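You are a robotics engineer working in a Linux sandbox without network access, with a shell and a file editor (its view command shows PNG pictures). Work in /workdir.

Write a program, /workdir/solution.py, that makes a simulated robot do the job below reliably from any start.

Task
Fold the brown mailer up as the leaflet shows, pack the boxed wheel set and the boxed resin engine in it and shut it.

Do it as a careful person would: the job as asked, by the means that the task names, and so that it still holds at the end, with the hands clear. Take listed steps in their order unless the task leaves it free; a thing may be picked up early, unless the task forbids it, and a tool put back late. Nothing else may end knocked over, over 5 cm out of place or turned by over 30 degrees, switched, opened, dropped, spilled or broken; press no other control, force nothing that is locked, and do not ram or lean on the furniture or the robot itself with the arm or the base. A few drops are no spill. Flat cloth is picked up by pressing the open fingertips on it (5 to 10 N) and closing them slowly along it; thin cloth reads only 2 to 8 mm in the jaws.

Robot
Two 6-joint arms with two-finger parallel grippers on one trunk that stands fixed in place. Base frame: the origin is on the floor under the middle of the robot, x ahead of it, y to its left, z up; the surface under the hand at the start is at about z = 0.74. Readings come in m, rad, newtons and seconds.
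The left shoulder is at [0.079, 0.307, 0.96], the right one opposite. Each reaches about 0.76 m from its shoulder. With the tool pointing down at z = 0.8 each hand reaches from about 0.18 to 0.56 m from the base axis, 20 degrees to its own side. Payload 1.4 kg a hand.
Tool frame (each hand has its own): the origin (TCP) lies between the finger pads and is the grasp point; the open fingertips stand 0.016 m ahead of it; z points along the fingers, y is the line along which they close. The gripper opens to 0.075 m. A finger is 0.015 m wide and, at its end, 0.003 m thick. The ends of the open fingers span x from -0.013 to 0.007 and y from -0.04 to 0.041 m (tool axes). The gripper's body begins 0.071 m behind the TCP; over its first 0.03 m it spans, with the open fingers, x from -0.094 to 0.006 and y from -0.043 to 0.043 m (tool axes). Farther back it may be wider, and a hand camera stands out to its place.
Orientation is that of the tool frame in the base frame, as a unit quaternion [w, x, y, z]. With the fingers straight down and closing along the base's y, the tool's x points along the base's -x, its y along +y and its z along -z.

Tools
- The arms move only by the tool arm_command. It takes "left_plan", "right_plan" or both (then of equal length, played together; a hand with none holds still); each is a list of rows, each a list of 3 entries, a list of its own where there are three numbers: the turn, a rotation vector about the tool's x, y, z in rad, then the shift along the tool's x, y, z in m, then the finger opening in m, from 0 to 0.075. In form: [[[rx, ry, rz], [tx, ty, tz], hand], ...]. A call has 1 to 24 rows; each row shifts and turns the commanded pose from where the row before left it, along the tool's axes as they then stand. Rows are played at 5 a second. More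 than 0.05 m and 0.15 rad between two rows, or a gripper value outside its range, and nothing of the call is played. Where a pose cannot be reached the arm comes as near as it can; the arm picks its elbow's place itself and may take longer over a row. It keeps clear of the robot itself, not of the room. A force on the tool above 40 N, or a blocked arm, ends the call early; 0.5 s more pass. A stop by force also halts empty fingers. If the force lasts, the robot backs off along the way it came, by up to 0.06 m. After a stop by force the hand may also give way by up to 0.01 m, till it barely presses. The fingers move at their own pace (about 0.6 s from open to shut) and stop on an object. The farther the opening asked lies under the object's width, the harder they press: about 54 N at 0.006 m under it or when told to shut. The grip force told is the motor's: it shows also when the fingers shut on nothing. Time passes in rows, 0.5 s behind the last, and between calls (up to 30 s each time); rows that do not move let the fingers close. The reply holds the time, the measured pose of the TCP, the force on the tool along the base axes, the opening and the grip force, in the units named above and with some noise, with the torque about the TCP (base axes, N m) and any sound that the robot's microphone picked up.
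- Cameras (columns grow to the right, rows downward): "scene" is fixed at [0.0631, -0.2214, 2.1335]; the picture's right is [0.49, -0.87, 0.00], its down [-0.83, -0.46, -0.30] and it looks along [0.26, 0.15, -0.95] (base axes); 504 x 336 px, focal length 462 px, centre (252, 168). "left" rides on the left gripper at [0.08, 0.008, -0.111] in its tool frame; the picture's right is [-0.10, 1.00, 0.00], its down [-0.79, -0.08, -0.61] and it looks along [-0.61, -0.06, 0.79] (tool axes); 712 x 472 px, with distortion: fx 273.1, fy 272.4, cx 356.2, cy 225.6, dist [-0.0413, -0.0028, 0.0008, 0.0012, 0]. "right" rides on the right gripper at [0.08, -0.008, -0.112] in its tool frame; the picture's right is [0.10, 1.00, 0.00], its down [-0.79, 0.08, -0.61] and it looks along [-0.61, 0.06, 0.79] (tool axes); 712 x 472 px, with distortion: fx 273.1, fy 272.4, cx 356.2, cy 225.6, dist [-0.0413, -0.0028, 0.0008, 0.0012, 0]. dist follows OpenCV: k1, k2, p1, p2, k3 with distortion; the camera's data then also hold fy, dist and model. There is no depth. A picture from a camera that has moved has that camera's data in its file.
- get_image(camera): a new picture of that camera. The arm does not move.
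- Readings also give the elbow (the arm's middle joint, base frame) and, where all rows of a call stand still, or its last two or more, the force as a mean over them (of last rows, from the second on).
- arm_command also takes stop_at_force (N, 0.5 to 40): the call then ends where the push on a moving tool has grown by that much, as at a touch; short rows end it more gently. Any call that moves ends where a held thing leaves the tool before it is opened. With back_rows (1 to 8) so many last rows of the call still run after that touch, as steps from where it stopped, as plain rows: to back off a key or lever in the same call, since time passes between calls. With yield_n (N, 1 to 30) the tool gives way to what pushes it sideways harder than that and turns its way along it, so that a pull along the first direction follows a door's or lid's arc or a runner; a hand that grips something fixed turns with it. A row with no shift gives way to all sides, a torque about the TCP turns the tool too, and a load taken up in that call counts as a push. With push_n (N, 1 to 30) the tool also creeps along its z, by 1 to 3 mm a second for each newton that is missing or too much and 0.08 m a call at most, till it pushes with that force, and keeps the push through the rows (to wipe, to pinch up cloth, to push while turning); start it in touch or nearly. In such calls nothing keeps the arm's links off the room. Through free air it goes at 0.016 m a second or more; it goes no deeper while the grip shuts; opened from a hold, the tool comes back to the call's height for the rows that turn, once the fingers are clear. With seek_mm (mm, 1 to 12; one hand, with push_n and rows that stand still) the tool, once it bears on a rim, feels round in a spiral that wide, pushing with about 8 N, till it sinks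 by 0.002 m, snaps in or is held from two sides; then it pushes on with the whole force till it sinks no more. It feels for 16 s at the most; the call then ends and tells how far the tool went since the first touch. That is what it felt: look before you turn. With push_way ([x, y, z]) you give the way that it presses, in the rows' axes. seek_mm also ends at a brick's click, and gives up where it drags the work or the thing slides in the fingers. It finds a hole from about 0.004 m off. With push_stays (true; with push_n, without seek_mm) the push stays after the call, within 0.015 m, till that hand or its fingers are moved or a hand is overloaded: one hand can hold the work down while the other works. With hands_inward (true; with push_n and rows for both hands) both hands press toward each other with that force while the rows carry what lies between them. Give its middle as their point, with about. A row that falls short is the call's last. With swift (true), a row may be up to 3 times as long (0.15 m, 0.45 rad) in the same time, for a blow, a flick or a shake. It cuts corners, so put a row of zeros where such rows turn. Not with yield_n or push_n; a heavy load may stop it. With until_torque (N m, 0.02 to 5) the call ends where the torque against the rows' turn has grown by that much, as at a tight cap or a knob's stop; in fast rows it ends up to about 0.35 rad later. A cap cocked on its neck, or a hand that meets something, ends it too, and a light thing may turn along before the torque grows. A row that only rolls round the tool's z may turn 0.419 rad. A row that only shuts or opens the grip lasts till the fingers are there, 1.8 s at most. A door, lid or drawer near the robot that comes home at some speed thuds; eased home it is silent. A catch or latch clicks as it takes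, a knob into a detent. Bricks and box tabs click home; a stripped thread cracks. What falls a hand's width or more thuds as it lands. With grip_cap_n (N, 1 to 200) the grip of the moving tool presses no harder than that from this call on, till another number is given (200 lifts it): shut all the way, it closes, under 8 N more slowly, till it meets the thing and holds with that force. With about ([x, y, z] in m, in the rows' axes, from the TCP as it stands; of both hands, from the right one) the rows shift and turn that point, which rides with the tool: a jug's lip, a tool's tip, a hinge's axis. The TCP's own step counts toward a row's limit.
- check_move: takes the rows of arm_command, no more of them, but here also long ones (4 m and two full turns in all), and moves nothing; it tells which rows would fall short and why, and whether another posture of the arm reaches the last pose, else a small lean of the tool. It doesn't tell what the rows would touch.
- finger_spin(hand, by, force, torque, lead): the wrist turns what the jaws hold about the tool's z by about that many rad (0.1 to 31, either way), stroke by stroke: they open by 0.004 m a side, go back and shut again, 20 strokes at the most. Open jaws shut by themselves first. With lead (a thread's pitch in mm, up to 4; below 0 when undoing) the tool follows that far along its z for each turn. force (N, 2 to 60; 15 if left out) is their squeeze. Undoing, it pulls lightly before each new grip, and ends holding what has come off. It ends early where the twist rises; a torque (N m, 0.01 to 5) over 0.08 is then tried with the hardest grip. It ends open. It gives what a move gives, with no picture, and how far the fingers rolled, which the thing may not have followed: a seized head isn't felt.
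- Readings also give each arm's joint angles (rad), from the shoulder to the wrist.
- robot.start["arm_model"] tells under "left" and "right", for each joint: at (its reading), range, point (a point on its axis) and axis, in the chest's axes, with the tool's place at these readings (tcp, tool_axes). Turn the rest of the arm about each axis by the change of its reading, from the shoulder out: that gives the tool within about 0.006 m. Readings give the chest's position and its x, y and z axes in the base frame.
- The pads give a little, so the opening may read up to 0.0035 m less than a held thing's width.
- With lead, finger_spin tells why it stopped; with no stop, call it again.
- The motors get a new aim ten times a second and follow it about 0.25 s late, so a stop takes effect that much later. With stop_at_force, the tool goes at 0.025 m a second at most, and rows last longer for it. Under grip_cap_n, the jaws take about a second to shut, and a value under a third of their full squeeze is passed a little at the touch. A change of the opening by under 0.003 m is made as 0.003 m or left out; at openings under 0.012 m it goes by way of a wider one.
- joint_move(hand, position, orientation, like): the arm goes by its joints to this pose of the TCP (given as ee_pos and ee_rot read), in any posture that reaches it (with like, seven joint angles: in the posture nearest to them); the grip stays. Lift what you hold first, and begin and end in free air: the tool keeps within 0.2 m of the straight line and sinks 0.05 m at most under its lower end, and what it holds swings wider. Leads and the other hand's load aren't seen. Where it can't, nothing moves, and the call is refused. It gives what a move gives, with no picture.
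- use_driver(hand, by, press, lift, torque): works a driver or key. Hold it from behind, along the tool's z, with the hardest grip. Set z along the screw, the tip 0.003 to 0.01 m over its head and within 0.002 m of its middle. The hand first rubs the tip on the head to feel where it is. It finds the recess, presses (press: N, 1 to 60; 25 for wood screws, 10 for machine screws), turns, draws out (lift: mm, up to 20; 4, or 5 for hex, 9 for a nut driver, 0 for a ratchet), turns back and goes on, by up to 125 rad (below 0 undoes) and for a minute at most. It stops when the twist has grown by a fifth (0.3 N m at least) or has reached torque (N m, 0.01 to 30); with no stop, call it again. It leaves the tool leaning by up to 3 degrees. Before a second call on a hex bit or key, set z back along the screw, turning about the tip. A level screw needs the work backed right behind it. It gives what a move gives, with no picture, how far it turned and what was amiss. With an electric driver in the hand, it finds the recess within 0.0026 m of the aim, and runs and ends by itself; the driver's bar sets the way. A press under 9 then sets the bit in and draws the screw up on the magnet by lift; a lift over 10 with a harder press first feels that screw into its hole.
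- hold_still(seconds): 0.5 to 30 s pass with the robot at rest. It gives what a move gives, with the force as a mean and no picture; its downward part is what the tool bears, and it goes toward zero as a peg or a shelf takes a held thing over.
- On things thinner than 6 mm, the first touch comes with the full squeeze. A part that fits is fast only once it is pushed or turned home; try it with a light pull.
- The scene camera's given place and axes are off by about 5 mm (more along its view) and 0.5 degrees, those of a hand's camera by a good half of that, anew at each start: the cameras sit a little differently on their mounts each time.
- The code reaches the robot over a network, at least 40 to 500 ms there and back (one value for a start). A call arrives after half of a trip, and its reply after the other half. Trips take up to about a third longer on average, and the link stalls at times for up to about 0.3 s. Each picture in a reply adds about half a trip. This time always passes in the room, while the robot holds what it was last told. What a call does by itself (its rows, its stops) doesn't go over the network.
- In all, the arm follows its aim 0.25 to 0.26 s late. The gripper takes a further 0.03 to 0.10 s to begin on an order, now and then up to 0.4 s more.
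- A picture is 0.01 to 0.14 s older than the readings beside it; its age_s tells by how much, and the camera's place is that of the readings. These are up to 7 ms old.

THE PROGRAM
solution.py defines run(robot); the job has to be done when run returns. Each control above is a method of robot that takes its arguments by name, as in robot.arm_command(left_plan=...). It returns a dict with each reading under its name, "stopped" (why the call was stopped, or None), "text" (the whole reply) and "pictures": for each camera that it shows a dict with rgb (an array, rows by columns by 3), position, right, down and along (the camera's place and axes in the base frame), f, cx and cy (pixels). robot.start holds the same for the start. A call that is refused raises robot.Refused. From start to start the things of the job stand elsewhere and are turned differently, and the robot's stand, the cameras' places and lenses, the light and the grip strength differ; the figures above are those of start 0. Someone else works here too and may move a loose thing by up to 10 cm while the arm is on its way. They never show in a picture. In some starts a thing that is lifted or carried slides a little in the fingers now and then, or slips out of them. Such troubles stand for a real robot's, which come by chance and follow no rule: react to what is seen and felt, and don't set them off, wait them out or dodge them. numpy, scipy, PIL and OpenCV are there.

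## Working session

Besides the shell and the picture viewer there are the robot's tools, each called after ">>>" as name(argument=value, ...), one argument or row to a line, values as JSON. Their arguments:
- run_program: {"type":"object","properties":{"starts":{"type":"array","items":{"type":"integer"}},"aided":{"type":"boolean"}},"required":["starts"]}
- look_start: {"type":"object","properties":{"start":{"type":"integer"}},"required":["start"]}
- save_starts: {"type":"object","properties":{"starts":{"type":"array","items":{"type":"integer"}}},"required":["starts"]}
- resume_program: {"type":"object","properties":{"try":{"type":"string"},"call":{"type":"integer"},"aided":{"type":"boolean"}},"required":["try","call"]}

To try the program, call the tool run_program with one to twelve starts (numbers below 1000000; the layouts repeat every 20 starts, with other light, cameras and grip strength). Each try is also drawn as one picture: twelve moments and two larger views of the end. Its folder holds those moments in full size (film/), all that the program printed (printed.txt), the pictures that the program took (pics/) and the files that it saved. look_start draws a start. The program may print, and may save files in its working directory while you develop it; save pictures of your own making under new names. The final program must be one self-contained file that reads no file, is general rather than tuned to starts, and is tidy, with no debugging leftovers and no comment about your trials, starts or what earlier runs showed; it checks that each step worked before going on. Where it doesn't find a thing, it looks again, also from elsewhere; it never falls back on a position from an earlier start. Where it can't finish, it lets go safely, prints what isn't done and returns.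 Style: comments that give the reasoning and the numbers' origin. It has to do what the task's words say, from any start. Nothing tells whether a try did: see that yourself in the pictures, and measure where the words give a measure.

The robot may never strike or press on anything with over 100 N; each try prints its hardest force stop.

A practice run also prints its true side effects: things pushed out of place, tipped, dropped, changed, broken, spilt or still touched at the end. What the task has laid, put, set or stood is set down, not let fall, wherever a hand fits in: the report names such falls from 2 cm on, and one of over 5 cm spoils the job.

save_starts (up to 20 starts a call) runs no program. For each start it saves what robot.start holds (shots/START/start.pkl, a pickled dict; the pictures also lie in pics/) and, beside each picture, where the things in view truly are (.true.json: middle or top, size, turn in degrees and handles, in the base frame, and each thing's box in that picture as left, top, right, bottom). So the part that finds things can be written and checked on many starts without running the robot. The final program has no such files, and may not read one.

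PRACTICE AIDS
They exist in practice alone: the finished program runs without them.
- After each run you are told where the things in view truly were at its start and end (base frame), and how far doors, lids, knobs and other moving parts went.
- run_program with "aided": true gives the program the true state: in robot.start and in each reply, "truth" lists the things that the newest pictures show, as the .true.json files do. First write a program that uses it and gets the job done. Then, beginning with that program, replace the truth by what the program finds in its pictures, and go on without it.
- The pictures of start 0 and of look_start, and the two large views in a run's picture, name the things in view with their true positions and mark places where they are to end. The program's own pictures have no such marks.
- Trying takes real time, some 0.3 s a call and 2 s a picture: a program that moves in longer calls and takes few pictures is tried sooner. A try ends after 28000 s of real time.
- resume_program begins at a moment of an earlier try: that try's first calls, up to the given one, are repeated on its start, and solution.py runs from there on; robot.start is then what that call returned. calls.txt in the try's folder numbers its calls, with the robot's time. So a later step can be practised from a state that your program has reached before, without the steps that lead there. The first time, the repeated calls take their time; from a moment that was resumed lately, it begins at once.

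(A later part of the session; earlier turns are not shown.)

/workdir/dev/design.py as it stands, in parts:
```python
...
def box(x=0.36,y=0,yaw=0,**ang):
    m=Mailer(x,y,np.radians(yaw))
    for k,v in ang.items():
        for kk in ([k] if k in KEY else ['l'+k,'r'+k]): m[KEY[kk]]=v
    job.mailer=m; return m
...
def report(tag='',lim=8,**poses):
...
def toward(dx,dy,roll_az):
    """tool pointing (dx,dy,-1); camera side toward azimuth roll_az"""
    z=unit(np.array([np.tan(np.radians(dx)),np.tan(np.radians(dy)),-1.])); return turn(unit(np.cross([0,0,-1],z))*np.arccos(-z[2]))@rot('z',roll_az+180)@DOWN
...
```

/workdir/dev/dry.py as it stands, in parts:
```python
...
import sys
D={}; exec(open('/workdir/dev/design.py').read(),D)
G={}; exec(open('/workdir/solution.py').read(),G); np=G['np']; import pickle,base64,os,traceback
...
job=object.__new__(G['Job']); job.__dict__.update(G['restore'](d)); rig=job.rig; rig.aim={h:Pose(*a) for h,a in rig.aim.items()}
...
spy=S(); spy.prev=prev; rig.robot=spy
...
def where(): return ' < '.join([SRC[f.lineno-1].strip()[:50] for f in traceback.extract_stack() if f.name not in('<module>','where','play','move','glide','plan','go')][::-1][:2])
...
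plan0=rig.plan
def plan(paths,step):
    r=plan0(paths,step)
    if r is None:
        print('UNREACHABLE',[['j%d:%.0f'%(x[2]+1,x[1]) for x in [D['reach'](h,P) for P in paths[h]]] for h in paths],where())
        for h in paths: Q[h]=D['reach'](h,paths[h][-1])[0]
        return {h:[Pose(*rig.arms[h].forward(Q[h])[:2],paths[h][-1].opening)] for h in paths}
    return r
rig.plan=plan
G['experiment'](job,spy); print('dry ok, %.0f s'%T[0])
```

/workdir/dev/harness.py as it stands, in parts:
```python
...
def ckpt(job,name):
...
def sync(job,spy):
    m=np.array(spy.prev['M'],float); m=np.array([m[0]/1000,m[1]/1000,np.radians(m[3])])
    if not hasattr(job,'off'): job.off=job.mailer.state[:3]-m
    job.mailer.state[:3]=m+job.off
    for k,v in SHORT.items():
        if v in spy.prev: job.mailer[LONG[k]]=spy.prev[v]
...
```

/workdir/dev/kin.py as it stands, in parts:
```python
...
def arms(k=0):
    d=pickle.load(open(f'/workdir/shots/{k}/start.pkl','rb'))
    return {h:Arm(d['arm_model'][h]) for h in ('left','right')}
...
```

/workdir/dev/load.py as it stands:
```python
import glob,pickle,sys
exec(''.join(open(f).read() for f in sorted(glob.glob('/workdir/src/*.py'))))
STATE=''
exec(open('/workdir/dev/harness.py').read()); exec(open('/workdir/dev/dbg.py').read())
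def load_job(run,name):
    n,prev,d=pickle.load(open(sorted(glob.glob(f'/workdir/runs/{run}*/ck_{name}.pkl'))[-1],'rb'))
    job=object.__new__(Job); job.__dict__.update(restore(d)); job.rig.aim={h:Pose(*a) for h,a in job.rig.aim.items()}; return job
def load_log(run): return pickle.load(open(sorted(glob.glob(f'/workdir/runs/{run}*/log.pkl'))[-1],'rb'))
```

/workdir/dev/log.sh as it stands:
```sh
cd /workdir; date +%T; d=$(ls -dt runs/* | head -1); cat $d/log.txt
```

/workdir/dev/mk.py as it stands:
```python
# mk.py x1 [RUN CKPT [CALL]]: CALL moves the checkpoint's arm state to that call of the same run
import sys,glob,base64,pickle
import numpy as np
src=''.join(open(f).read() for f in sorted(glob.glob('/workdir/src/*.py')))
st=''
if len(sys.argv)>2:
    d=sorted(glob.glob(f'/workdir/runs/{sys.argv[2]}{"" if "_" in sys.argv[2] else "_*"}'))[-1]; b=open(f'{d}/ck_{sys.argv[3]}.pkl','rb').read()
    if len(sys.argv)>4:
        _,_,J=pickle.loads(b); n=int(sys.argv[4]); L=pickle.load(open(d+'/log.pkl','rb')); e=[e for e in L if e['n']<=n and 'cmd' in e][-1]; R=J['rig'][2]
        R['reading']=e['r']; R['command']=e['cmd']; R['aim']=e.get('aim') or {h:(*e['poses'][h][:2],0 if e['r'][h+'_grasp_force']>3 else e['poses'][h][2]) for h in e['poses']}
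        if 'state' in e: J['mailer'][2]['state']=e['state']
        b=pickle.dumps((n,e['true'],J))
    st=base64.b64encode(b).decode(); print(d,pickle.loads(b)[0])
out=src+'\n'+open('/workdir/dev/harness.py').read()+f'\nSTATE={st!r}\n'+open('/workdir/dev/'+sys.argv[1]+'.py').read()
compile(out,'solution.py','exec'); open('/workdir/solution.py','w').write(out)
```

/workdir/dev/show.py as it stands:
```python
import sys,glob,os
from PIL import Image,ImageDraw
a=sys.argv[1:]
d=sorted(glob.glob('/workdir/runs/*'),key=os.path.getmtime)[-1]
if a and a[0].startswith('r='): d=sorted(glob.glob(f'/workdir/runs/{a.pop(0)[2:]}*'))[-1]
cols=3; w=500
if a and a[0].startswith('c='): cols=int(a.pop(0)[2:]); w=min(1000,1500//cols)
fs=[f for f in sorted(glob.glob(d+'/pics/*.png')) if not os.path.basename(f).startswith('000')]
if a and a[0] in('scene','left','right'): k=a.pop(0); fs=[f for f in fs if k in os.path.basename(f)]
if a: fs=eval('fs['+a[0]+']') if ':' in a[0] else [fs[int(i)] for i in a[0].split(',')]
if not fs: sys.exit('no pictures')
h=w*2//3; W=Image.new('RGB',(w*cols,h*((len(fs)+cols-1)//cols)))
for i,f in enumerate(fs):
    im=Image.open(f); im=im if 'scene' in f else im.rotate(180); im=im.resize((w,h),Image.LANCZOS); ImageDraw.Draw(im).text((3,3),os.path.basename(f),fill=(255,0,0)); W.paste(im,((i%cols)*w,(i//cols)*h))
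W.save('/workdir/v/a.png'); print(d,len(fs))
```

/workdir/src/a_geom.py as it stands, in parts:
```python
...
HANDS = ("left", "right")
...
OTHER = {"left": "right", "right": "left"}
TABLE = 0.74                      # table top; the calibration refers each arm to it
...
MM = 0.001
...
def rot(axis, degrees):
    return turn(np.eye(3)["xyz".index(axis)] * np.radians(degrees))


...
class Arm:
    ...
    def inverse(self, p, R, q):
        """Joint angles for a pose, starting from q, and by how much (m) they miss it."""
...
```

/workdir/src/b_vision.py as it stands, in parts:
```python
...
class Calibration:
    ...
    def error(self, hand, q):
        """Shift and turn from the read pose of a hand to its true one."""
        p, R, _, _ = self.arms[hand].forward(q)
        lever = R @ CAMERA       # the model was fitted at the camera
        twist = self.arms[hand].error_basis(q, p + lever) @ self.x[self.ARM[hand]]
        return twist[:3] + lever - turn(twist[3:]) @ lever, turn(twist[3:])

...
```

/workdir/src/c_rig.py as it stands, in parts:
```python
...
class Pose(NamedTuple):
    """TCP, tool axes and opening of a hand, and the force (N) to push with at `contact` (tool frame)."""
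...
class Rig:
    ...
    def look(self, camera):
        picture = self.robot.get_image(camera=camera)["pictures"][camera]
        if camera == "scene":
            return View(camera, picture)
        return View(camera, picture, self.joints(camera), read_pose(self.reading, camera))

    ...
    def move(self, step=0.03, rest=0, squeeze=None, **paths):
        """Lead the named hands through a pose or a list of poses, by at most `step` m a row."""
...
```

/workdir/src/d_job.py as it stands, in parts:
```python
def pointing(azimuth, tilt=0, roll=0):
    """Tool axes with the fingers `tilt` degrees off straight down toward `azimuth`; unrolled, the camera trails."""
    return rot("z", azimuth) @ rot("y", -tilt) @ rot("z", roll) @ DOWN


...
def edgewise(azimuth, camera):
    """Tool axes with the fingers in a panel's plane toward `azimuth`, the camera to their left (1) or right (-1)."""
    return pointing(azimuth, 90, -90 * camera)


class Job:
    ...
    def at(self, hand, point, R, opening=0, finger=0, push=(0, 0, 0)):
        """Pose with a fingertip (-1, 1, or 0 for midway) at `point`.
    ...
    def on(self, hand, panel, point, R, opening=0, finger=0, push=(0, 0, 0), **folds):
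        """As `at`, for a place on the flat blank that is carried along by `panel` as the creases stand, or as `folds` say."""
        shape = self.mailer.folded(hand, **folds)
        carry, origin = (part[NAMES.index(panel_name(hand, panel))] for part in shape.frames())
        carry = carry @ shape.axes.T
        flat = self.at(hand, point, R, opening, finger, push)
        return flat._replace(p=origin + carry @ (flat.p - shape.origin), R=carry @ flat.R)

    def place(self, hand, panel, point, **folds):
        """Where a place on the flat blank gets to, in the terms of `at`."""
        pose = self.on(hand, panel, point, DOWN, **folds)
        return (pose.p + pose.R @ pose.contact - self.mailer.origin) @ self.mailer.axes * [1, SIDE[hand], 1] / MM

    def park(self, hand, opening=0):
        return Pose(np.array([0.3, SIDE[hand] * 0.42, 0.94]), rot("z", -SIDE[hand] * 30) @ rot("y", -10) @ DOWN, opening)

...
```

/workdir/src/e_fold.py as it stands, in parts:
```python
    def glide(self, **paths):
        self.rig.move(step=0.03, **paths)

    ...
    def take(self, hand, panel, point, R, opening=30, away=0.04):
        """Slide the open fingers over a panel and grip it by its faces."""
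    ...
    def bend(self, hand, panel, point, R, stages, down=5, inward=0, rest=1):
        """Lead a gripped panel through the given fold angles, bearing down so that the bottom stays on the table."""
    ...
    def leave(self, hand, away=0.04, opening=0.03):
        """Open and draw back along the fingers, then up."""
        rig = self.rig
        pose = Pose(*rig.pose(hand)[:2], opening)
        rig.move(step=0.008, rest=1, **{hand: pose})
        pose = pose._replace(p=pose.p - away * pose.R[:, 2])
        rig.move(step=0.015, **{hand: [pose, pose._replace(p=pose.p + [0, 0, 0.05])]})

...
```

View /workdir/start0/pics/000_scene.png

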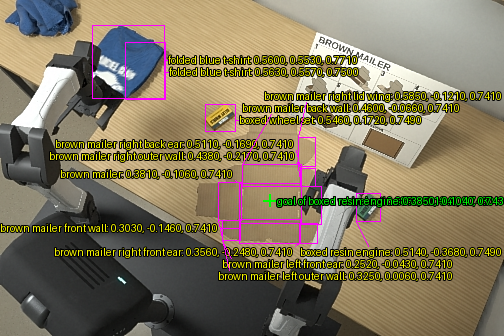

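```bash
cd /workdir && cat > dev/x1.py <<'E'
ITEMS={'left':(0.571,0.189,50,48),'right':(0.573,-0.282,-49,45)}
def experiment(job,spy):
    rig=job.rig; at=job.at; spy.verbose=True
    sync(job,spy)
    for h,(x,y,yaw,w) in ITEMS.items():
        R=pointing(yaw,20); tip=np.array([4,0,16])*MM
        P=lambda z,o:Pose(np.array([x,y,TABLE])+rot('z',yaw)@[-10*MM,0,z*MM]-R@tip,R,o*MM,np.zeros(3),tip)
        job.glide(**{h:[P(120,75),P(35,75)],OTHER[h]:job.park(OTHER[h])}); rig.look(h)
        rig.move(step=0.008,rest=1,**{h:P(4,75)})
        rig.move(step=0.02,rest=7,squeeze=12,**{h:P(4,0)})
        Q=lambda z,o:at(h,(-8,33,z),pointing(0,20),o)
        job.glide(**{h:[P(110,0),Q(110,0),Q(75,0)]}); rig.look(h)
        rig.move(step=0.01,**{h:Q(12,0)}); rig.move(step=0.004,rest=1,**{h:Q(3,0)})
        rig.move(step=0.03,rest=3,**{h:Q(3,w+11)})
        rig.move(step=0.015,**{h:Q(110,w+11)})
    job.glide(**{k:job.park(k) for k in HANDS}); sync(job,spy); ckpt(job,'packed')
    for h in HANDS:
        o=OTHER[h]
        H=lambda z,w,f=0:at(o,(-58,65,z),pointing(-90,35),w,0,(0,0,-f))
        job.glide(**{o:[H(130,25),H(80,25)],h:job.park(h)}); rig.move(step=0.01,squeeze=200,rest=2,**{o:[H(48,25),H(48,0)]}); rig.move(step=0.01,**{o:H(48,0,9)})
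        g=('wing',(187,121),edgewise(-145,-1))
        sync(job,spy); job.take(h,*g,40); job.bend(h,*g,[dict(wing=115,lid=-3)],down=0,rest=12); rig.look('scene')
        job.bend(h,*g,[dict(wing=65)],down=0); job.leave(h,0.045,0.03)
        job.glide(**{h:job.park(h)})
        if h=='right': break
        rig.move(step=0.015,**{o:[H(48,0),H(48,25),H(130,25)]}); job.glide(**{o:job.park(o)})
    sync(job,spy); ckpt(job,'wings')
    g=('flap',(260,58),edgewise(-125,-1))
    job.take(h,*g,40); job.bend(h,*g,[dict(lid=-25,flap=50),dict(lid=-33,flap=108)],down=0,rest=12); rig.look('scene')
    job.bend(h,*g,[dict(lid=-15,flap=60)],down=0); job.leave(h,0.045,0.03); job.glide(**{h:job.park(h)})
    rig.move(step=0.015,**{o:[H(48,0),H(48,25),H(130,25)]}); job.glide(**{o:job.park(o)}); rig.look('scene')
E
python3 dev/mk.py x1 075 box && python3 dev/dry.py
```

```text
/workdir/runs/075_start16 293
near l:L:-3(cam@152) l:lw:-4(cam@151) job.glide(**{h:[P(120,75),P(35,75)],OTHER[h]:job.p
body 99 gap 99 (2, 'l4') job.glide(**{h:[P(120,75),P(35,75)],OTHER[h]:job.p
near l:L:-2(cam@154) l:lw:-2(cam@119) rig.move(step=0.008,rest=1,**{h:P(4,75)})
body 99 gap 99 (6, 'l4') job.glide(**{h:[P(110,0),Q(110,0),Q(75,0)]}); rig.
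near l:L:5(palm@87) rig.move(step=0.01,**{h:Q(12,0)}); rig.move(step=0
near l:L:5(palm@87) l:lt:1(u+1@67) l:li:1(u+1@67) l:lw:4(u+1@71) rig.move(step=0.03,rest=3,**{h:Q(3,w+11)})
near r:L:5(palm@87) rig.move(step=0.01,**{h:Q(12,0)}); rig.move(step=0
near r:L:5(palm@87) r:rt:3(u-1@68) r:ri:3(u-1@68) r:rw:4(u-1@71) rig.move(step=0.03,rest=3,**{h:Q(3,w+11)})
body 99 gap 99 (2, 'l4') self.glide(**{hand: [near._replace(p=near.p + [0,  < sync(job,spy); job.take(h,*g,40); job.bend(h,*g,[d
body 99 gap 99 (2, 'l4') rig.move(step=0.008, **{hand: pose}) < sync(job,spy); job.take(h,*g,40); job.bend(h,*g,[d
near l:T:-0(u-1@64) sync(job,spy); job.take(h,*g,40); job.bend(h,*g,[d
near r:T:-0(u+1@64) sync(job,spy); job.take(h,*g,40); job.bend(h,*g,[d
near r:rw:-1(u+1@57) job.take(h,*g,40); job.bend(h,*g,[dict(lid=-25,fla
dry ok, 148 s
```

```bash
cd /workdir && cat > dev/d1.py <<'E'
exec(open('/workdir/dev/design.py').read())
h='left'
for y,az in((58,-125),(45,-135),(30,-140),(20,-150),(10,-165)):
    for L,T in((-1,0),(-20,50),(-35,108),(-50,115)):
        box(0.40,F=88,B=90,fe=90,be=90,o=90,t=90,i=90,w=65,L=L,T=T)
        report((y,az,L,T),lim=6,left=job.on(h,'flap',(262,y,0),edgewise(az,-1),0))
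for pt,az in(((187,121),-145),((185,121),-135),((182,121),-125)):
    for w in(0,60,115):
        box(0.40,F=88,B=90,fe=90,be=90,o=90,t=90,i=90,lw=w,L=-3)
        report((pt,az,w),lim=6,left=job.on(h,'wing',(*pt,0),edgewise(az,-1),0),right=at('right',(-58,65,48),pointing(-90,35)))
E
python3 dev/d1.py | sed 's/T:-[0-9](f[+-]1@[0-9]*)//; s/lw:-[0-9](f[+-]1@[0-9]*)//'
```

```text
(58, -125, -1, 0) |L j5:36 
(58, -125, -20, 50) |L j5:45 
(58, -125, -35, 108) |L j4:19  lw:1(u-1@56)
(58, -125, -50, 115) |L j4:31  lw:-2(u-1@58)
(45, -135, -1, 0) |L j4:33 
(45, -135, -20, 50) |L j6:53 
(45, -135, -35, 108) |L j4:21 
(45, -135, -50, 115) |L j4:34 
(30, -140, -1, 0) |L j4:29 
(30, -140, -20, 50) |L j6:55 
(30, -140, -35, 108) |L j4:24 
(30, -140, -50, 115) |L j4:37 
(20, -150, -1, 0) |L j4:17 
(20, -150, -20, 50) |L j6:58 
(20, -150, -35, 108) |L j4:30 
(20, -150, -50, 115) |L j4:43 
(10, -165, -1, 0) |L j4:-13 
(10, -165, -20, 50) |L j4:51 
(10, -165, -35, 108) |L j4:41 
(10, -165, -50, 115) |L j6:48 
((187, 121), -145, 0) |L j4:32  |R j3:51 F:-2(f+1@10) rt:4(f+1@26) ri:4(f+1@26) |gap 152 hg 99
((187, 121), -145, 60) |L j3:63  |R j3:51 F:-2(f+1@10) rt:4(f+1@26) ri:4(f+1@26) |gap 122 hg 83
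((187, 121), -145, 115) |L j4:41 T:0(u-1@63)  |R j3:51 F:-2(f+1@10) rt:4(f+1@26) ri:4(f+1@26) |gap 21 hg 16
((185, 121), -135, 0) |L j4:38  |R j3:51 F:-2(f+1@10) rt:4(f+1@26) ri:4(f+1@26) |gap 166 hg 99
((185, 121), -135, 60) |L j3:50  |R j3:51 F:-2(f+1@10) rt:4(f+1@26) ri:4(f+1@26) |gap 126 hg 94
((185, 121), -135, 115) |L j5:49  |R j3:51 F:-2(f+1@10) rt:4(f+1@26) ri:4(f+1@26) |gap 19 hg 11
((182, 121), -125, 0) |L j5:33  |R j3:51 F:-2(f+1@10) rt:4(f+1@26) ri:4(f+1@26) |gap 172 hg 99
((182, 121), -125, 60) |L j3:38  |R j3:51 F:-2(f+1@10) rt:4(f+1@26) ri:4(f+1@26) |gap 130 hg 95
((182, 121), -125, 115) |L j5:39  |R j3:51 F:-2(f+1@10) rt:4(f+1@26) ri:4(f+1@26) |gap 21 hg 11
```

```bash
cd /workdir && python3 - <<'E'
import re
s=open('dev/x1.py').read()
s=s.replace("""    for h,(x,y,yaw,w) in ITEMS.items():
        R=pointing(yaw,20); tip=np.array([4,0,16])*MM
""","""    tip=np.array([4,0,16])*MM
    def G(x,y,yaw,t,z,o): R=pointing(yaw,t); return Pose(np.array([x,y,TABLE])+rot('z',yaw)@[-8*MM,0,z*MM]-R@tip,R,o*MM,np.zeros(3),tip)
    A=(0.571,0.189,-130,-20); B=(0.50,0.30,-175,-20)
    job.glide(left=[G(0.48,0.33,-100,-10,150,75),G(*A,120,75),G(*A,35,75)]); rig.look('left'); rig.move(step=0.008,rest=1,left=G(*A,4,75)); rig.move(step=0.02,rest=7,squeeze=12,left=G(*A,4,0))
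    B=(0.48,0.33,-20,-20)
    job.glide(left=[G(*A,40,0),G(0.5,0.3,-110,-20,40,0),G(*B,40,0)]); rig.move(step=0.006,rest=1,left=G(*B,2,0)); rig.move(rest=2,left=G(*B,2,75)); job.glide(left=G(*B,100,75)); rig.look('left')
    ITEMS['left']=(0.48,0.33,-20,48)
    for h,(x,y,yaw,w) in ITEMS.items():
        R=pointing(yaw,20); tip=np.array([4,0,16])*MM
""")
s=s.replace("(187,121),edgewise(-145,-1)","(185,121),edgewise(-135,-1)").replace("wing=115","wing=113").replace("pointing(-90,35),w","pointing(-90,42),w").replace("(260,58),edgewise(-125,-1)","(262,30),edgewise(-140,-1)").replace("lid=-33,flap=108","lid=-30,flap=112").replace("lid=-25,flap=50","lid=-15,flap=50")
open('dev/x1.py','w').write(s)
E
python3 dev/mk.py x1 075 box && python3 dev/dry.py
```

```text
/workdir/runs/075_start16 293
near l:lw:-10(palm@106) job.glide(left=[G(0.48,0.33,-100,-10,150,75),G(*A,
near l:lw:-5(cyl@178) job.glide(left=[G(0.48,0.33,-100,-10,150,75),G(*A,
UNREACHABLE [['j6:10', 'j6:21', 'j4:-10']] job.glide(left=[G(*A,40,0),G(0.5,0.3,-110,-20,40,0
body 99 gap 99 (2, 'l4') job.glide(left=[G(*A,40,0),G(0.5,0.3,-110,-20,40,0
UNREACHABLE [['j4:-5']] job.glide(left=[G(*A,40,0),G(0.5,0.3,-110,-20,40,0
body 99 gap 99 (2, 'l4') job.glide(left=[G(*A,40,0),G(0.5,0.3,-110,-20,40,0
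body 99 gap 99 (2, 'l4') job.glide(left=[G(*A,40,0),G(0.5,0.3,-110,-20,40,0
UNREACHABLE [['j4:-23']] job.glide(left=[G(*A,40,0),G(0.5,0.3,-110,-20,40,0
body 99 gap 99 (2, 'l4') job.glide(left=[G(*A,40,0),G(0.5,0.3,-110,-20,40,0
body 99 gap 99 (2, 'l4') job.glide(**{h:[P(120,75),P(35,75)],OTHER[h]:job.p
near l:L:5(palm@87) rig.move(step=0.01,**{h:Q(12,0)}); rig.move(step=0
near l:L:5(palm@87) l:lt:1(u+1@67) l:li:1(u+1@67) l:lw:4(u+1@71) rig.move(step=0.03,rest=3,**{h:Q(3,w+11)})
near r:L:5(palm@87) rig.move(step=0.01,**{h:Q(12,0)}); rig.move(step=0
near r:L:5(palm@87) r:rt:3(u-1@68) r:ri:3(u-1@68) r:rw:4(u-1@71) rig.move(step=0.03,rest=3,**{h:Q(3,w+11)})
body 99 gap 99 (2, 'l4') self.glide(**{hand: [near._replace(p=near.p + [0,  < sync(job,spy); job.take(h,*g,40); job.bend(h,*g,[d
body 99 gap 99 (2, 'l4') rig.move(step=0.008, **{hand: pose}) < sync(job,spy); job.take(h,*g,40); job.bend(h,*g,[d
body 99 gap 99 (2, 'r4') self.glide(**{hand: [near._replace(p=near.p + [0,  < job.take(h,*g,40); job.bend(h,*g,[dict(lid=-15,fla
dry ok, 161 s
```

```bash
cd /workdir && python3 - <<'E'
s=open('dev/x1.py').read().split('\n')
i=[k for k,l in enumerate(s) if l.startswith('    tip=np')][0]; j=[k for k,l in enumerate(s) if l.startswith("    ITEMS['left']")][0]
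s=s[:i]+["    del ITEMS['left']"]+s[j+1:]
open('dev/x1.py','w').write('\n'.join(s).replace("(-8,33,z),pointing(0,20)","(-8,31,z),pointing(0,22)").replace("pointing(yaw,20)","pointing(yaw,22)"))
E
python3 dev/mk.py x1 075 box && python3 dev/dry.py
```

```text
/workdir/runs/075_start16 293
near r:rw:3(cam@157) job.glide(**{h:[P(120,75),P(35,75)],OTHER[h]:job.p
near r:rw:4(cam@158) rig.move(step=0.008,rest=1,**{h:P(4,75)})
near r:rt:4(u-1@69) r:ri:4(u-1@69) rig.move(step=0.03,rest=3,**{h:Q(3,w+11)})
body 99 gap 99 (2, 'l4') self.glide(**{hand: [near._replace(p=near.p + [0,  < sync(job,spy); job.take(h,*g,40); job.bend(h,*g,[d
body 99 gap 99 (2, 'l4') rig.move(step=0.008, **{hand: pose}) < sync(job,spy); job.take(h,*g,40); job.bend(h,*g,[d
body 99 gap 99 (2, 'r4') self.glide(**{hand: [near._replace(p=near.p + [0,  < job.take(h,*g,40); job.bend(h,*g,[dict(lid=-15,fla
dry ok, 127 s
```

>>> resume_program(
  try="075_start16",
  call=293,
  aided=true,
)

```text
start 16: the program ran to its end; ended at 744 s after 14 calls; force stops 0; side effects: swap mailer front is still touched; boxed resin engine was let fall 3 cm into its place; picture: runs/076_start16/film.png
truly, at the start (base frame, m): brown mailer middle [0.39, -0.045, 0.741], turned -90.0 degrees; boxed wheel set middle [0.571, 0.189, 0.749], turned -130.0 degrees; brown mailer inside top [0.394, -0.045, 0.743], turned -90.0 degrees; boxed resin engine middle [0.573, -0.282, 0.749], turned -49.0 degrees; brown mailer right inner wall middle [0.39, -0.239, 0.741], turned to 0.0 degrees (shut 90.0, open 0.0); brown mailer right wall top middle [0.39, -0.205, 0.741], turned to 0.0 degrees (shut 90.0, open 0.0); brown mailer right front ear middle [0.303, -0.16, 0.741], turned to -0.0 degrees (shut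 90.0, open 0.0); brown mailer left inner wall middle [0.389, 0.149, 0.741], turned to 0.0 degrees (shut 90.0, open 0.0); folded blue t-shirt middle [0.56, 0.653, 0.771], turned -89.0 degrees; brown mailer right outer wall middle [0.39, -0.17, 0.741], turned to -0.0 degrees (shut 90.0, open 0.0); folded blue t-shirt middle [0.563, 0.657, 0.75], turned -91.0 degrees; brown mailer left wall top middle [0.389, 0.115, 0.741], turned to 0.0 degrees (shut 90.0, open 0.0)
truly, at the end (base frame, m): brown mailer middle [0.326, 0.065, 0.741], turned -115.0 degrees; boxed wheel set middle [0.571, 0.189, 0.749], turned -130.0 degrees; brown mailer inside top [0.329, 0.064, 0.743], turned -115.0 degrees; boxed resin engine middle [0.41, -0.04, 0.749], turned 2.0 degrees; brown mailer right front ear middle [0.259, -0.002, 0.772], turned to 89.5 degrees (shut 90.0, open 0.0); brown mailer right wall top middle [0.287, -0.016, 0.804], turned to 92.2 degrees (shut 90.0, open 0.0); brown mailer right inner wall middle [0.289, -0.013, 0.773], turned to 87.1 degrees (shut 90.0, open 0.0); brown mailer right outer wall middle [0.286, -0.019, 0.773], turned to 89.6 degrees (shut 90.0, open 0.0); brown mailer front wall middle [0.274, 0.09, 0.773], turned to 89.6 degrees (shut 90.0, open 0.0); brown mailer right back ear middle [0.315, -0.029, 0.771], turned to 89.5 degrees (shut 90.0, open 0.0); brown mailer right lid wing middle [0.33, -0.053, 0.86], turned to 0.5 degrees (shut 90.0, open 0.0); brown mailer back wall middle [0.376, 0.041, 0.773], turned to 90.6 degrees (shut 90.0, open 0.0); brown mailer lid middle [0.375, 0.042, 0.859], turned to 0.6 degrees (shut 90.0, open 0.0); brown mailer left front ear middle [0.336, 0.16, 0.772], turned to 89.5 degrees (shut 90.0, open 0.0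); brown mailer left inner wall middle [0.363, 0.144, 0.773], turned to 86.4 degrees (shut 90.0, open 0.0); brown mailer left wall top middle [0.364, 0.147, 0.804], turned to 92.9 degrees (shut 90.0, open 0.0)
truly, parts that move: brown mailer right inner wall turns from 90 (shut) to 0 (open) degrees: 0 at the start, 0 to 137.4 on the way, 87.1 at the end; brown mailer right wall top turns from 90 (shut) to 0 (open) degrees: 0 at the start, 0 to 93.3 on the way, 92.2 at the end; brown mailer right front ear turns from 90 (shut) to 0 (open) degrees: -0 at the start, -0 to 90 on the way, 89.5 at the end; brown mailer left inner wall turns from 90 (shut) to 0 (open) degrees: 0 at the start, 0 to 99.4 on the way, 86.4 at the end; brown mailer right outer wall turns from 90 (shut) to 0 (open) degrees: -0 at the start, -0 to 90.5 on the way, 89.6 at the end; brown mailer left wall top turns from 90 (shut) to 0 (open) degrees: 0 at the start, 0 to 94.1 on the way, 92.9 at the end; brown mailer tuck flap turns from 90 (shut) to 0 (open) degrees: 0.2 at the start, 0.2 to 0.2 on the way, 0.2 at the end; brown mailer left lid wing turns from 90 (shut) to 0 (open) degrees: -11.4 at the start, -11.4 to -11.4 on the way, -11.4 at the end
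EXC
```

```bash
cd /workdir && sh dev/log.sh; python3 dev/show.py
```

```text
20:49:12
294  L -116,431,181 F0.1,-0.1,1.3 R 189,236,35|133,286,35 F-0.4,-0.2,0.3 g75/0  
295 pic right  
296  R 187,236,3|131,286,4 F-0.5,-0.2,0.4 g75/0  
297  R 174,248,1|141,277,1 F-0.8,-0.4,1.3 g44/10 resin=(567,-287,0,-48,0) 
298  R -11,12,73|-11,56,73 F-0.3,0.2,0.7 g44/11 M=(332,64,0,-27,0) resin=(408,-45,72,1,0) rw=1 L=2 B=90 
299 pic right  
300  R -9,6,38|-8,51,37 F4.3,-1.7,-13.3 g44/10 M=(331,65,1,-28,0) resin=(411,-40,38,2,1) L=1 
301  R -8,5,36|-7,50,35 F5.7,-2.4,-17.4 g44/10 resin=(411,-39,37,2,1) rw=0 
302  R -8,0,42|-7,57,40 F6.9,-2.9,-20.4 g56/0 M=(326,66,0,-25,0) resin=(410,-40,0,2,0) B=91 
303  R -11,5,110|-11,61,110 F0.2,0.5,-0.2 g56/0  
304  L -116,432,182 F0.0,-0.1,1.1 R -107,411,181 F-0.2,-0.1,2.1  
CKPT packed 304
305  L -179,310,183 F-0.0,0.1,0.3 R -71,68,80|-46,68,80 F-0.1,-1.2,-2.2 g25/0  
306  R -59,67,47 F-0.3,0.1,-0.6 g2/57 M=(326,65,0,-25,0) F=90 
307  R -59,68,47 F-0.3,0.2,-9.2 g2/57  {'right hand out of reach, approached as far as the arm can': "row 2 (row 2: the arm would meet the robot's body; short by 0.017 m and 0.052 rad)"}
[('experiment', 'job.glide(**{o:[H(130,25),H(80,25)],h:job.park(h)}); rig.mov'), ('move', 'self.play({h: rows + rows[-1:] * rest for h, rows in poses.i'), ('play', 'raise Trouble(f"a move ended early: {stop}")')] Trouble('a move ended early: right hand out of reach, approached as far as the arm can')
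CKPT end 307
/workdir/runs/076_start16 2
```

View /workdir/v/a.png

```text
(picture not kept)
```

```bash
cd /workdir && python3 - <<'E'
s=open('dev/dry.py').read()
s=s.replace("""def plan(paths,step):
    r=plan0(paths,step)
""","""def plan(paths,step):
    r=plan0(paths,step)
    if r and step>=0.015:
        for h in r:
            worst={}
            for i,P in enumerate(r[h][2:]):
                q=rig.arms[h].inverse(P.p,P.R,Q[h])[0]; sh,tw=rig.calibration.error(h,q)
                for k,v in D['clear'](P._replace(p=P.p+sh,R=tw@P.R),job.mailer,lim=6).items(): worst[k]=min(worst.get(k,(99,)),(*v,i+2))
            if worst: print('PATH',h,*['%s:%.0f(%s@%.0f row%d'%(k,*v)+'/%d)'%len(r[h]) for k,v in worst.items()],where()[:110])
""")
open('dev/dry.py','w').write(s)
s=open('dev/x1.py').read()
s=s.replace("[P(110,0),Q(110,0),Q(75,0)]","[P(40,0),at(h,(20,270,95),pointing(0,22)),at(h,(-25,200,95),pointing(0,22)),at(h,(-25,31,95),pointing(0,22)),Q(75,0)]")
open('dev/x1.py','w').write(s)
E
python3 dev/mk.py x1 075 box && python3 dev/dry.py
```

```text
/workdir/runs/075_start16 293
PATH right rw:2(cam@157 row13/14) job.glide(**{h:[P(120,75),P(35,75)],OTHER[h]:job.p
near r:rw:3(cam@157) job.glide(**{h:[P(120,75),P(35,75)],OTHER[h]:job.p
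near r:rw:4(cam@158) rig.move(step=0.008,rest=1,**{h:P(4,75)})
near r:rt:4(u-1@69) r:ri:4(u-1@69) rig.move(step=0.03,rest=3,**{h:Q(3,w+11)})
body 99 gap 99 (2, 'l4') self.glide(**{hand: [near._replace(p=near.p + [0,  < sync(job,spy); job.take(h,*g,40); job.bend(h,*g,[d
body 99 gap 99 (2, 'l4') rig.move(step=0.008, **{hand: pose}) < sync(job,spy); job.take(h,*g,40); job.bend(h,*g,[d
PATH right F:-5(f-1@15 row2/10) rfe:3(f+1@30 row2/10) ro:4(f+1@34 row2/10) rt:-1(f-1@29 row2/10) ri:-1(f-1@29 row2/10) rig.move(step=0.015,**{o:[H(48,0),H(48,25),H(130,2
body 99 gap 99 (2, 'r4') self.glide(**{hand: [near._replace(p=near.p + [0,  < job.take(h,*g,40); job.bend(h,*g,[dict(lid=-15,fla
PATH left F:-5(f+1@16 row2/10) lfe:3(f+1@30 row2/10) lo:3(f+1@34 row3/10) lt:-1(f+1@29 row3/10) li:-1(f+1@29 row3/10) rig.move(step=0.015,**{o:[H(48,0),H(48,25),H(130,2
dry ok, 128 s
```

```bash
cd /workdir && sed -i 's/(-58,65,z)/(-58,59,z)/' dev/x1.py && python3 dev/mk.py x1 075 box && python3 dev/dry.py | grep -v PATH
```

```text
/workdir/runs/075_start16 293
near r:rw:3(cam@157) job.glide(**{h:[P(120,75),P(35,75)],OTHER[h]:job.p
near r:rw:4(cam@158) rig.move(step=0.008,rest=1,**{h:P(4,75)})
near r:rt:4(u-1@69) r:ri:4(u-1@69) rig.move(step=0.03,rest=3,**{h:Q(3,w+11)})
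body 99 gap 99 (2, 'l4') self.glide(**{hand: [near._replace(p=near.p + [0,  < sync(job,spy); job.take(h,*g,40); job.bend(h,*g,[d
body 99 gap 99 (2, 'l4') rig.move(step=0.008, **{hand: pose}) < sync(job,spy); job.take(h,*g,40); job.bend(h,*g,[d
body 99 gap 99 (2, 'r4') self.glide(**{hand: [near._replace(p=near.p + [0,  < job.take(h,*g,40); job.bend(h,*g,[dict(lid=-15,fla
dry ok, 128 s
```

>>> resume_program(
  try="075_start16",
  call=293,
  aided=true,
)

```text
start 16: the program ran to its end; ended at 841 s after 52 calls; force stops 0; side effects: none; picture: runs/077_start16/film.png
truly, at the start (base frame, m): brown mailer middle [0.39, -0.045, 0.741], turned -90.0 degrees; boxed wheel set middle [0.571, 0.189, 0.749], turned -130.0 degrees; brown mailer inside top [0.394, -0.045, 0.743], turned -90.0 degrees; boxed resin engine middle [0.573, -0.282, 0.749], turned -49.0 degrees; brown mailer right inner wall middle [0.39, -0.239, 0.741], turned to 0.0 degrees (shut 90.0, open 0.0); brown mailer right wall top middle [0.39, -0.205, 0.741], turned to 0.0 degrees (shut 90.0, open 0.0); brown mailer right front ear middle [0.303, -0.16, 0.741], turned to -0.0 degrees (shut 90.0, open 0.0); brown mailer left inner wall middle [0.389, 0.149, 0.741], turned to 0.0 degrees (shut 90.0, open 0.0); folded blue t-shirt middle [0.56, 0.653, 0.771], turned -89.0 degrees; brown mailer right outer wall middle [0.39, -0.17, 0.741], turned to -0.0 degrees (shut 90.0, open 0.0); folded blue t-shirt middle [0.563, 0.657, 0.75], turned -91.0 degrees; brown mailer left wall top middle [0.389, 0.115, 0.741], turned to 0.0 degrees (shut 90.0, open 0.0)
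truly, at the end (base frame, m): brown mailer middle [0.401, -0.01, 0.741], turned -90.0 degrees; boxed wheel set middle [0.571, 0.189, 0.749], turned -130.0 degrees; brown mailer inside top [0.405, -0.01, 0.743], turned -90.0 degrees; boxed resin engine middle [0.407, -0.043, 0.752], turned 3.0 degrees; brown mailer right lid wing middle [0.445, -0.103, 0.862], turned to 62.9 degrees (shut 90.0, open 0.0); brown mailer right wall top middle [0.401, -0.1, 0.804], turned to 92.2 degrees (shut 90.0, open 0.0); brown mailer right outer wall middle [0.401, -0.104, 0.773], turned to 89.6 degrees (shut 90.0, open 0.0); brown mailer left lid wing middle [0.446, 0.083, 0.862], turned to 62.0 degrees (shut 90.0, open 0.0); brown mailer right inner wall middle [0.401, -0.097, 0.773], turned to 87.1 degrees (shut 90.0, open 0.0); brown mailer left wall top middle [0.402, 0.08, 0.804], turned to 92.9 degrees (shut 90.0, open 0.0); folded blue t-shirt middle [0.56, 0.653, 0.771], turned -89.0 degrees; brown mailer left outer wall middle [0.402, 0.083, 0.773], turned to 89.6 degrees (shut 90.0, open 0.0); brown mailer left inner wall middle [0.402, 0.076, 0.773], turned to 86.4 degrees (shut 90.0, open 0.0); folded blue t-shirt middle [0.563, 0.657, 0.75], turned -91.0 degrees; brown mailer tuck flap middle [0.453, -0.01, 0.932], turned to 54.5 degrees (shut 90.0, open 0.0); brown mailer front wall middle [0.345, -0.01, 0.773], turned to 90.2 degrees (shut 90.0, open 0.0)
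truly, parts that move: brown mailer right inner wall turns from 90 (shut) to 0 (open) degrees: 0 at the start, 0 to 87.1 on the way, 87.1 at the end; brown mailer right wall top turns from 90 (shut) to 0 (open) degrees: 0 at the start, 0 to 92.3 on the way, 92.2 at the end; brown mailer right front ear turns from 90 (shut) to 0 (open) degrees: -0 at the start, -0 to -0 on the way, -0 at the end; brown mailer left inner wall turns from 90 (shut) to 0 (open) degrees: 0 at the start, 0 to 86.4 on the way, 86.4 at the end; brown mailer right outer wall turns from 90 (shut) to 0 (open) degrees: -0 at the start, -0 to 89.6 on the way, 89.6 at the end; brown mailer left wall top turns from 90 (shut) to 0 (open) degrees: 0 at the start, 0 to 93 on the way, 92.9 at the end; brown mailer right lid wing turns from 90 (shut) to 0 (open) degrees: 0.4 at the start, 0.4 to 112.4 on the way, 62.9 at the end; brown mailer left lid wing turns from 90 (shut) to 0 (open) degrees: -11.4 at the start, -11.4 to 112.6 on the way, 62 at the end
```

```bash
cd /workdir && sh dev/log.sh; python3 dev/show.py
```

```text
20:54:39
294  L -116,431,181 F0.1,-0.1,1.3 R 189,238,35|133,288,35 F-0.3,-0.2,0.2 g75/0  
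295 pic right  
296  R 187,237,3|131,287,3 F-0.5,-0.1,0.5 g75/0  
297  R 175,248,1|142,277,1 F-0.5,-0.2,1.0 g44/10 resin=(568,-287,0,-47,0) 
298  R -12,12,75|-12,56,75 F-0.0,-0.0,-0.1 g44/11 resin=(406,-44,72,2,0) 
299 pic right  
300  R -12,12,10|-12,57,11 F-0.1,0.1,0.5 g44/10 resin=(406,-44,9,1,0) 
301  R -11,12,5|-11,56,5 F0.3,-0.2,-1.3 g44/11 resin=(407,-44,3,1,0) 
302  R -10,6,4|-10,61,4 F0.2,-0.1,-0.9 g55/0  
303  R -9,6,110|-9,62,110 F-0.0,-0.0,-0.1 g55/0  
304  L -116,432,182 F0.0,-0.1,0.9 R -107,411,182 F0.1,-0.1,0.9  
CKPT packed 304
305  L -115,432,182 F0.0,-0.1,0.9 R -72,61,80|-49,61,81 F-0.1,-0.5,-1.0 g23/0  
306  R -61,61,46 F-0.0,0.1,0.2 g2/57 M=(400,-11,1,-1,0) resin=(406,-43,3,2,0) F=90 B=90 L=-1 
307  R -61,63,45 F-0.3,0.1,-8.0 g2/57 M=(400,-11,0,-1,0) resin=(405,-43,3,2,0) 
308  L 54,154,154|93,146,153 F0.1,0.2,0.9 g40/0  
309  L 47,125,129|86,117,128 F0.4,-0.0,0.1 g40/0  
310  L 66,118,128 F-0.0,0.6,0.8 g2/57 M=(400,-11,1,-1,0) lw=-10 
311  L 23,77,130 F-0.7,0.1,1.1 g2/56 M=(399,-10,1,-1,0) lw=99 L=-3 
312  L 26,69,130 F-0.3,0.0,0.8 g2/57 lw=113 
313 pic scene  
314  L 28,99,129 F-1.3,0.4,2.0 g2/56 M=(399,-11,1,-1,0) lw=65 
315  L 22,86,127|35,113,127 F-0.7,0.5,1.4 g30/0 lw=62 L=-1 
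316  L -3,97,213|9,125,212 F-0.4,0.2,0.7 g30/0 M=(399,-11,0,-1,0) 
317  L -113,430,184 F0.0,0.2,-0.4 M=(399,-11,1,-1,0) 
318  R -71,59,132|-46,59,132 F0.1,-0.6,-1.0 g26/0 M=(400,-10,0,-1,0) 
319  R -103,411,182 F-0.1,-0.1,0.9  
320  L -69,58,79|-43,58,79 F0.2,0.0,0.5 g26/0 R -103,411,183 F-0.1,-0.2,0.9  
321  L -57,58,46 F0.0,0.8,1.3 g2/57 M=(399,-10,0,-1,0) 
322  L -56,60,45 F-0.2,0.5,-7.3 g2/57  
323  R 36,152,159|76,152,158 F-0.1,-0.4,-0.5 g40/0  
324  R 36,123,131|76,123,130 F0.4,-0.3,-0.9 g40/0  
325  R 57,123,130 F-0.1,-0.0,-0.3 g2/58 M=(399,-10,1,-1,0) L=0 
326  R 24,69,133 F0.5,0.2,-0.7 g2/57 M=(399,-10,0,-1,0) rw=112 L=-2 B=89 
327  R 23,68,133 F0.5,0.3,-0.6 g2/57 M=(399,-11,0,-1,0) 
328 pic scene  
329  R 24,102,132 F0.8,-0.4,-1.3 g2/57 rw=65 
330  R 17,90,133|29,117,132 F0.3,-0.2,-0.7 g30/0 rw=63 L=-1 
331  R -11,103,217|1,130,216 F0.8,-0.1,-1.2 g30/0 M=(399,-11,1,-1,0) 
332  R -101,413,183 F-0.1,0.1,0.5  
CKPT wings 332
333  R 43,58,236|83,58,234 F-0.2,0.3,0.5 g40/0  
334  R 42,31,207|82,31,205 F-0.1,0.4,0.1 g40/0 M=(399,-11,0,-1,0) 
335  R 62,32,202 F-0.4,0.7,1.1 g2/57 M=(399,-11,1,-1,0) T=-1 
336  R 80,32,167 F4.5,-2.4,-0.9 g2/57 M=(401,-10,0,0,0) resin=(407,-42,3,3,0) T=105 L=-19 B=85 
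337  R 80,32,167 F4.6,-2.4,-0.9 g2/57  
338 pic scene  
339  R 62,33,192 F2.2,-1.4,-1.9 g2/58 T=55 L=-9 B=88 
340  R 48,35,183|70,35,204 F2.4,-1.6,-2.2 g30/0 T=54 L=-7 B=89 
341  R 27,64,260|49,64,281 F1.5,-0.9,-1.3 g30/0 M=(401,-10,1,0,0) 
342  R -104,410,185 F0.3,0.0,-0.7  
343  L -68,58,130|-42,58,130 F0.1,0.1,0.1 g25/0 M=(401,-10,0,0,0) resin=(407,-43,3,3,0) 
344  L -112,430,182 F-0.1,0.0,0.8  
345 pic scene  
CKPT end 345
/workdir/runs/077_start16 6
```

View /workdir/v/a.png

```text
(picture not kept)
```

```bash
cd /workdir && cp dev/x1.py dev/x_pack.py && cat > dev/x1.py <<'E'
def experiment(job,spy):
    rig=job.rig; at=job.at; spy.verbose=True
    sync(job,spy)
    def W(h,w,L,out=0,up=0): return at(h,job.place(h,'wing',(192,119,-1.4),wing=w,lid=L)+[0,out+3,up],toward(15,-42,170))
    job.glide(**{h:[W(h,62,0,70,30),W(h,62,0,20)] for h in HANDS})
    rig.move(step=0.006,**{h:[W(h,62,0),W(h,80,0),W(h,100,0)] for h in HANDS}); rig.look('left')
    for L in (15,30,45):
        job.mailer['lid']=L; job.mailer['left wing']=job.mailer['right wing']=100
        rig.move(step=0.008,**{h:W(h,100,L) for h in HANDS})
    rig.look('left')
    job.glide(**{h:[W(h,100,45,30,10),W(h,100,45,90,40)] for h in HANDS}); rig.look('left'); rig.look('right')
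    job.glide(**{h:job.park(h) for h in HANDS}); rig.look('scene')
    sync(job,spy)
E
python3 dev/mk.py x1 077 end && python3 dev/dry.py
```

```text
/workdir/runs/077_start16 345
dry ok, 15 s
```

>>> resume_program(
  try="077_start16",
  call=345,
  aided=true,
)

```text
start 16: the program ran to its end; ended at 855 s after 12 calls; force stops 0; side effects: none; picture: runs/078_start16/film.png
truly, at the start (base frame, m): brown mailer middle [0.39, -0.045, 0.741], turned -90.0 degrees; boxed wheel set middle [0.571, 0.189, 0.749], turned -130.0 degrees; brown mailer inside top [0.394, -0.045, 0.743], turned -90.0 degrees; boxed resin engine middle [0.573, -0.282, 0.749], turned -49.0 degrees; brown mailer right inner wall middle [0.39, -0.239, 0.741], turned to 0.0 degrees (shut 90.0, open 0.0); brown mailer right wall top middle [0.39, -0.205, 0.741], turned to 0.0 degrees (shut 90.0, open 0.0); brown mailer right front ear middle [0.303, -0.16, 0.741], turned to -0.0 degrees (shut 90.0, open 0.0); brown mailer left inner wall middle [0.389, 0.149, 0.741], turned to 0.0 degrees (shut 90.0, open 0.0); folded blue t-shirt middle [0.56, 0.653, 0.771], turned -89.0 degrees; brown mailer right outer wall middle [0.39, -0.17, 0.741], turned to -0.0 degrees (shut 90.0, open 0.0); folded blue t-shirt middle [0.563, 0.657, 0.75], turned -91.0 degrees; brown mailer left wall top middle [0.389, 0.115, 0.741], turned to 0.0 degrees (shut 90.0, open 0.0)
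truly, at the end (base frame, m): brown mailer middle [0.4, -0.012, 0.741], turned -90.0 degrees; boxed wheel set middle [0.571, 0.189, 0.749], turned -130.0 degrees; brown mailer inside top [0.404, -0.012, 0.743], turned -90.0 degrees; boxed resin engine middle [0.406, -0.044, 0.752], turned 2.0 degrees; brown mailer right lid wing middle [0.44, -0.104, 0.861], turned to 63.1 degrees (shut 90.0, open 0.0); brown mailer right wall top middle [0.4, -0.102, 0.804], turned to 92.2 degrees (shut 90.0, open 0.0); brown mailer right outer wall middle [0.399, -0.105, 0.773], turned to 89.6 degrees (shut 90.0, open 0.0); brown mailer right inner wall middle [0.4, -0.098, 0.773], turned to 87.1 degrees (shut 90.0, open 0.0); brown mailer left lid wing middle [0.441, 0.081, 0.861], turned to 62.1 degrees (shut 90.0, open 0.0); brown mailer left wall top middle [0.401, 0.079, 0.804], turned to 92.9 degrees (shut 90.0, open 0.0); folded blue t-shirt middle [0.56, 0.653, 0.771], turned -89.0 degrees; brown mailer left outer wall middle [0.401, 0.082, 0.773], turned to 89.6 degrees (shut 90.0, open 0.0); brown mailer left inner wall middle [0.401, 0.075, 0.773], turned to 86.5 degrees (shut 90.0, open 0.0); folded blue t-shirt middle [0.563, 0.657, 0.75], turned -91.0 degrees; brown mailer tuck flap middle [0.444, -0.012, 0.932], turned to 54.5 degrees (shut 90.0, open 0.0); brown mailer front wall middle [0.344, -0.011, 0.773], turned to 90.2 degrees (shut 90.0, open 0.0)
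truly, parts that move: brown mailer right inner wall turns from 90 (shut) to 0 (open) degrees: 0 at the start, 0 to 87.1 on the way, 87.1 at the end; brown mailer right wall top turns from 90 (shut) to 0 (open) degrees: 0 at the start, 0 to 92.3 on the way, 92.2 at the end; brown mailer right front ear turns from 90 (shut) to 0 (open) degrees: -0 at the start, -0 to -0 on the way, -0 at the end; brown mailer left inner wall turns from 90 (shut) to 0 (open) degrees: 0 at the start, 0 to 86.5 on the way, 86.5 at the end; brown mailer right outer wall turns from 90 (shut) to 0 (open) degrees: -0 at the start, -0 to 89.6 on the way, 89.6 at the end; brown mailer left wall top turns from 90 (shut) to 0 (open) degrees: 0 at the start, 0 to 93 on the way, 92.9 at the end; brown mailer right lid wing turns from 90 (shut) to 0 (open) degrees: 0.4 at the start, 0.4 to 112.4 on the way, 63.1 at the end; brown mailer left lid wing turns from 90 (shut) to 0 (open) degrees: -11.4 at the start, -11.4 to 112.6 on the way, 62.1 at the end
```

```bash
cd /workdir && sh dev/log.sh; python3 dev/show.py
```

```text
21:09:35
346  L 29,123,136 F-0.0,0.7,0.6 R 27,128,137 F-0.3,-0.2,-0.6  
347  L 26,83,134 F-0.2,-0.1,0.8 R 22,87,136 F0.3,-1.7,-1.0 M=(401,-11,0,0,0) resin=(407,-44,3,2,0) lw=91 rw=88 L=-6 
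348 pic left  
349  L 10,83,125 F-0.1,-0.7,0.1 R 5,86,126 F0.2,-2.0,-1.3 M=(398,-11,0,0,0) resin=(404,-44,3,3,0) lw=92 rw=89 L=-4 B=90 
350  L -6,82,108 F-0.3,0.2,0.9 R -10,85,111 F0.3,-1.8,-1.2 lw=90 rw=87 
351  L -18,81,90 F0.3,0.1,0.8 R -20,84,92 F0.3,-1.5,-1.4 M=(400,-12,0,0,0) resin=(406,-44,3,2,0) rw=77 lw=77 
352 pic left  
353  L -17,170,131 F-0.4,0.9,1.2 R -20,173,134 F0.1,-1.0,-1.3 lw=62 rw=63 
354 pic left  
355 pic right  
356  L -105,431,185 F0.0,0.2,-1.5 R -113,408,184 F0.3,0.1,-0.1  
357 pic scene  
CKPT end 357
/workdir/runs/078_start16 6
```

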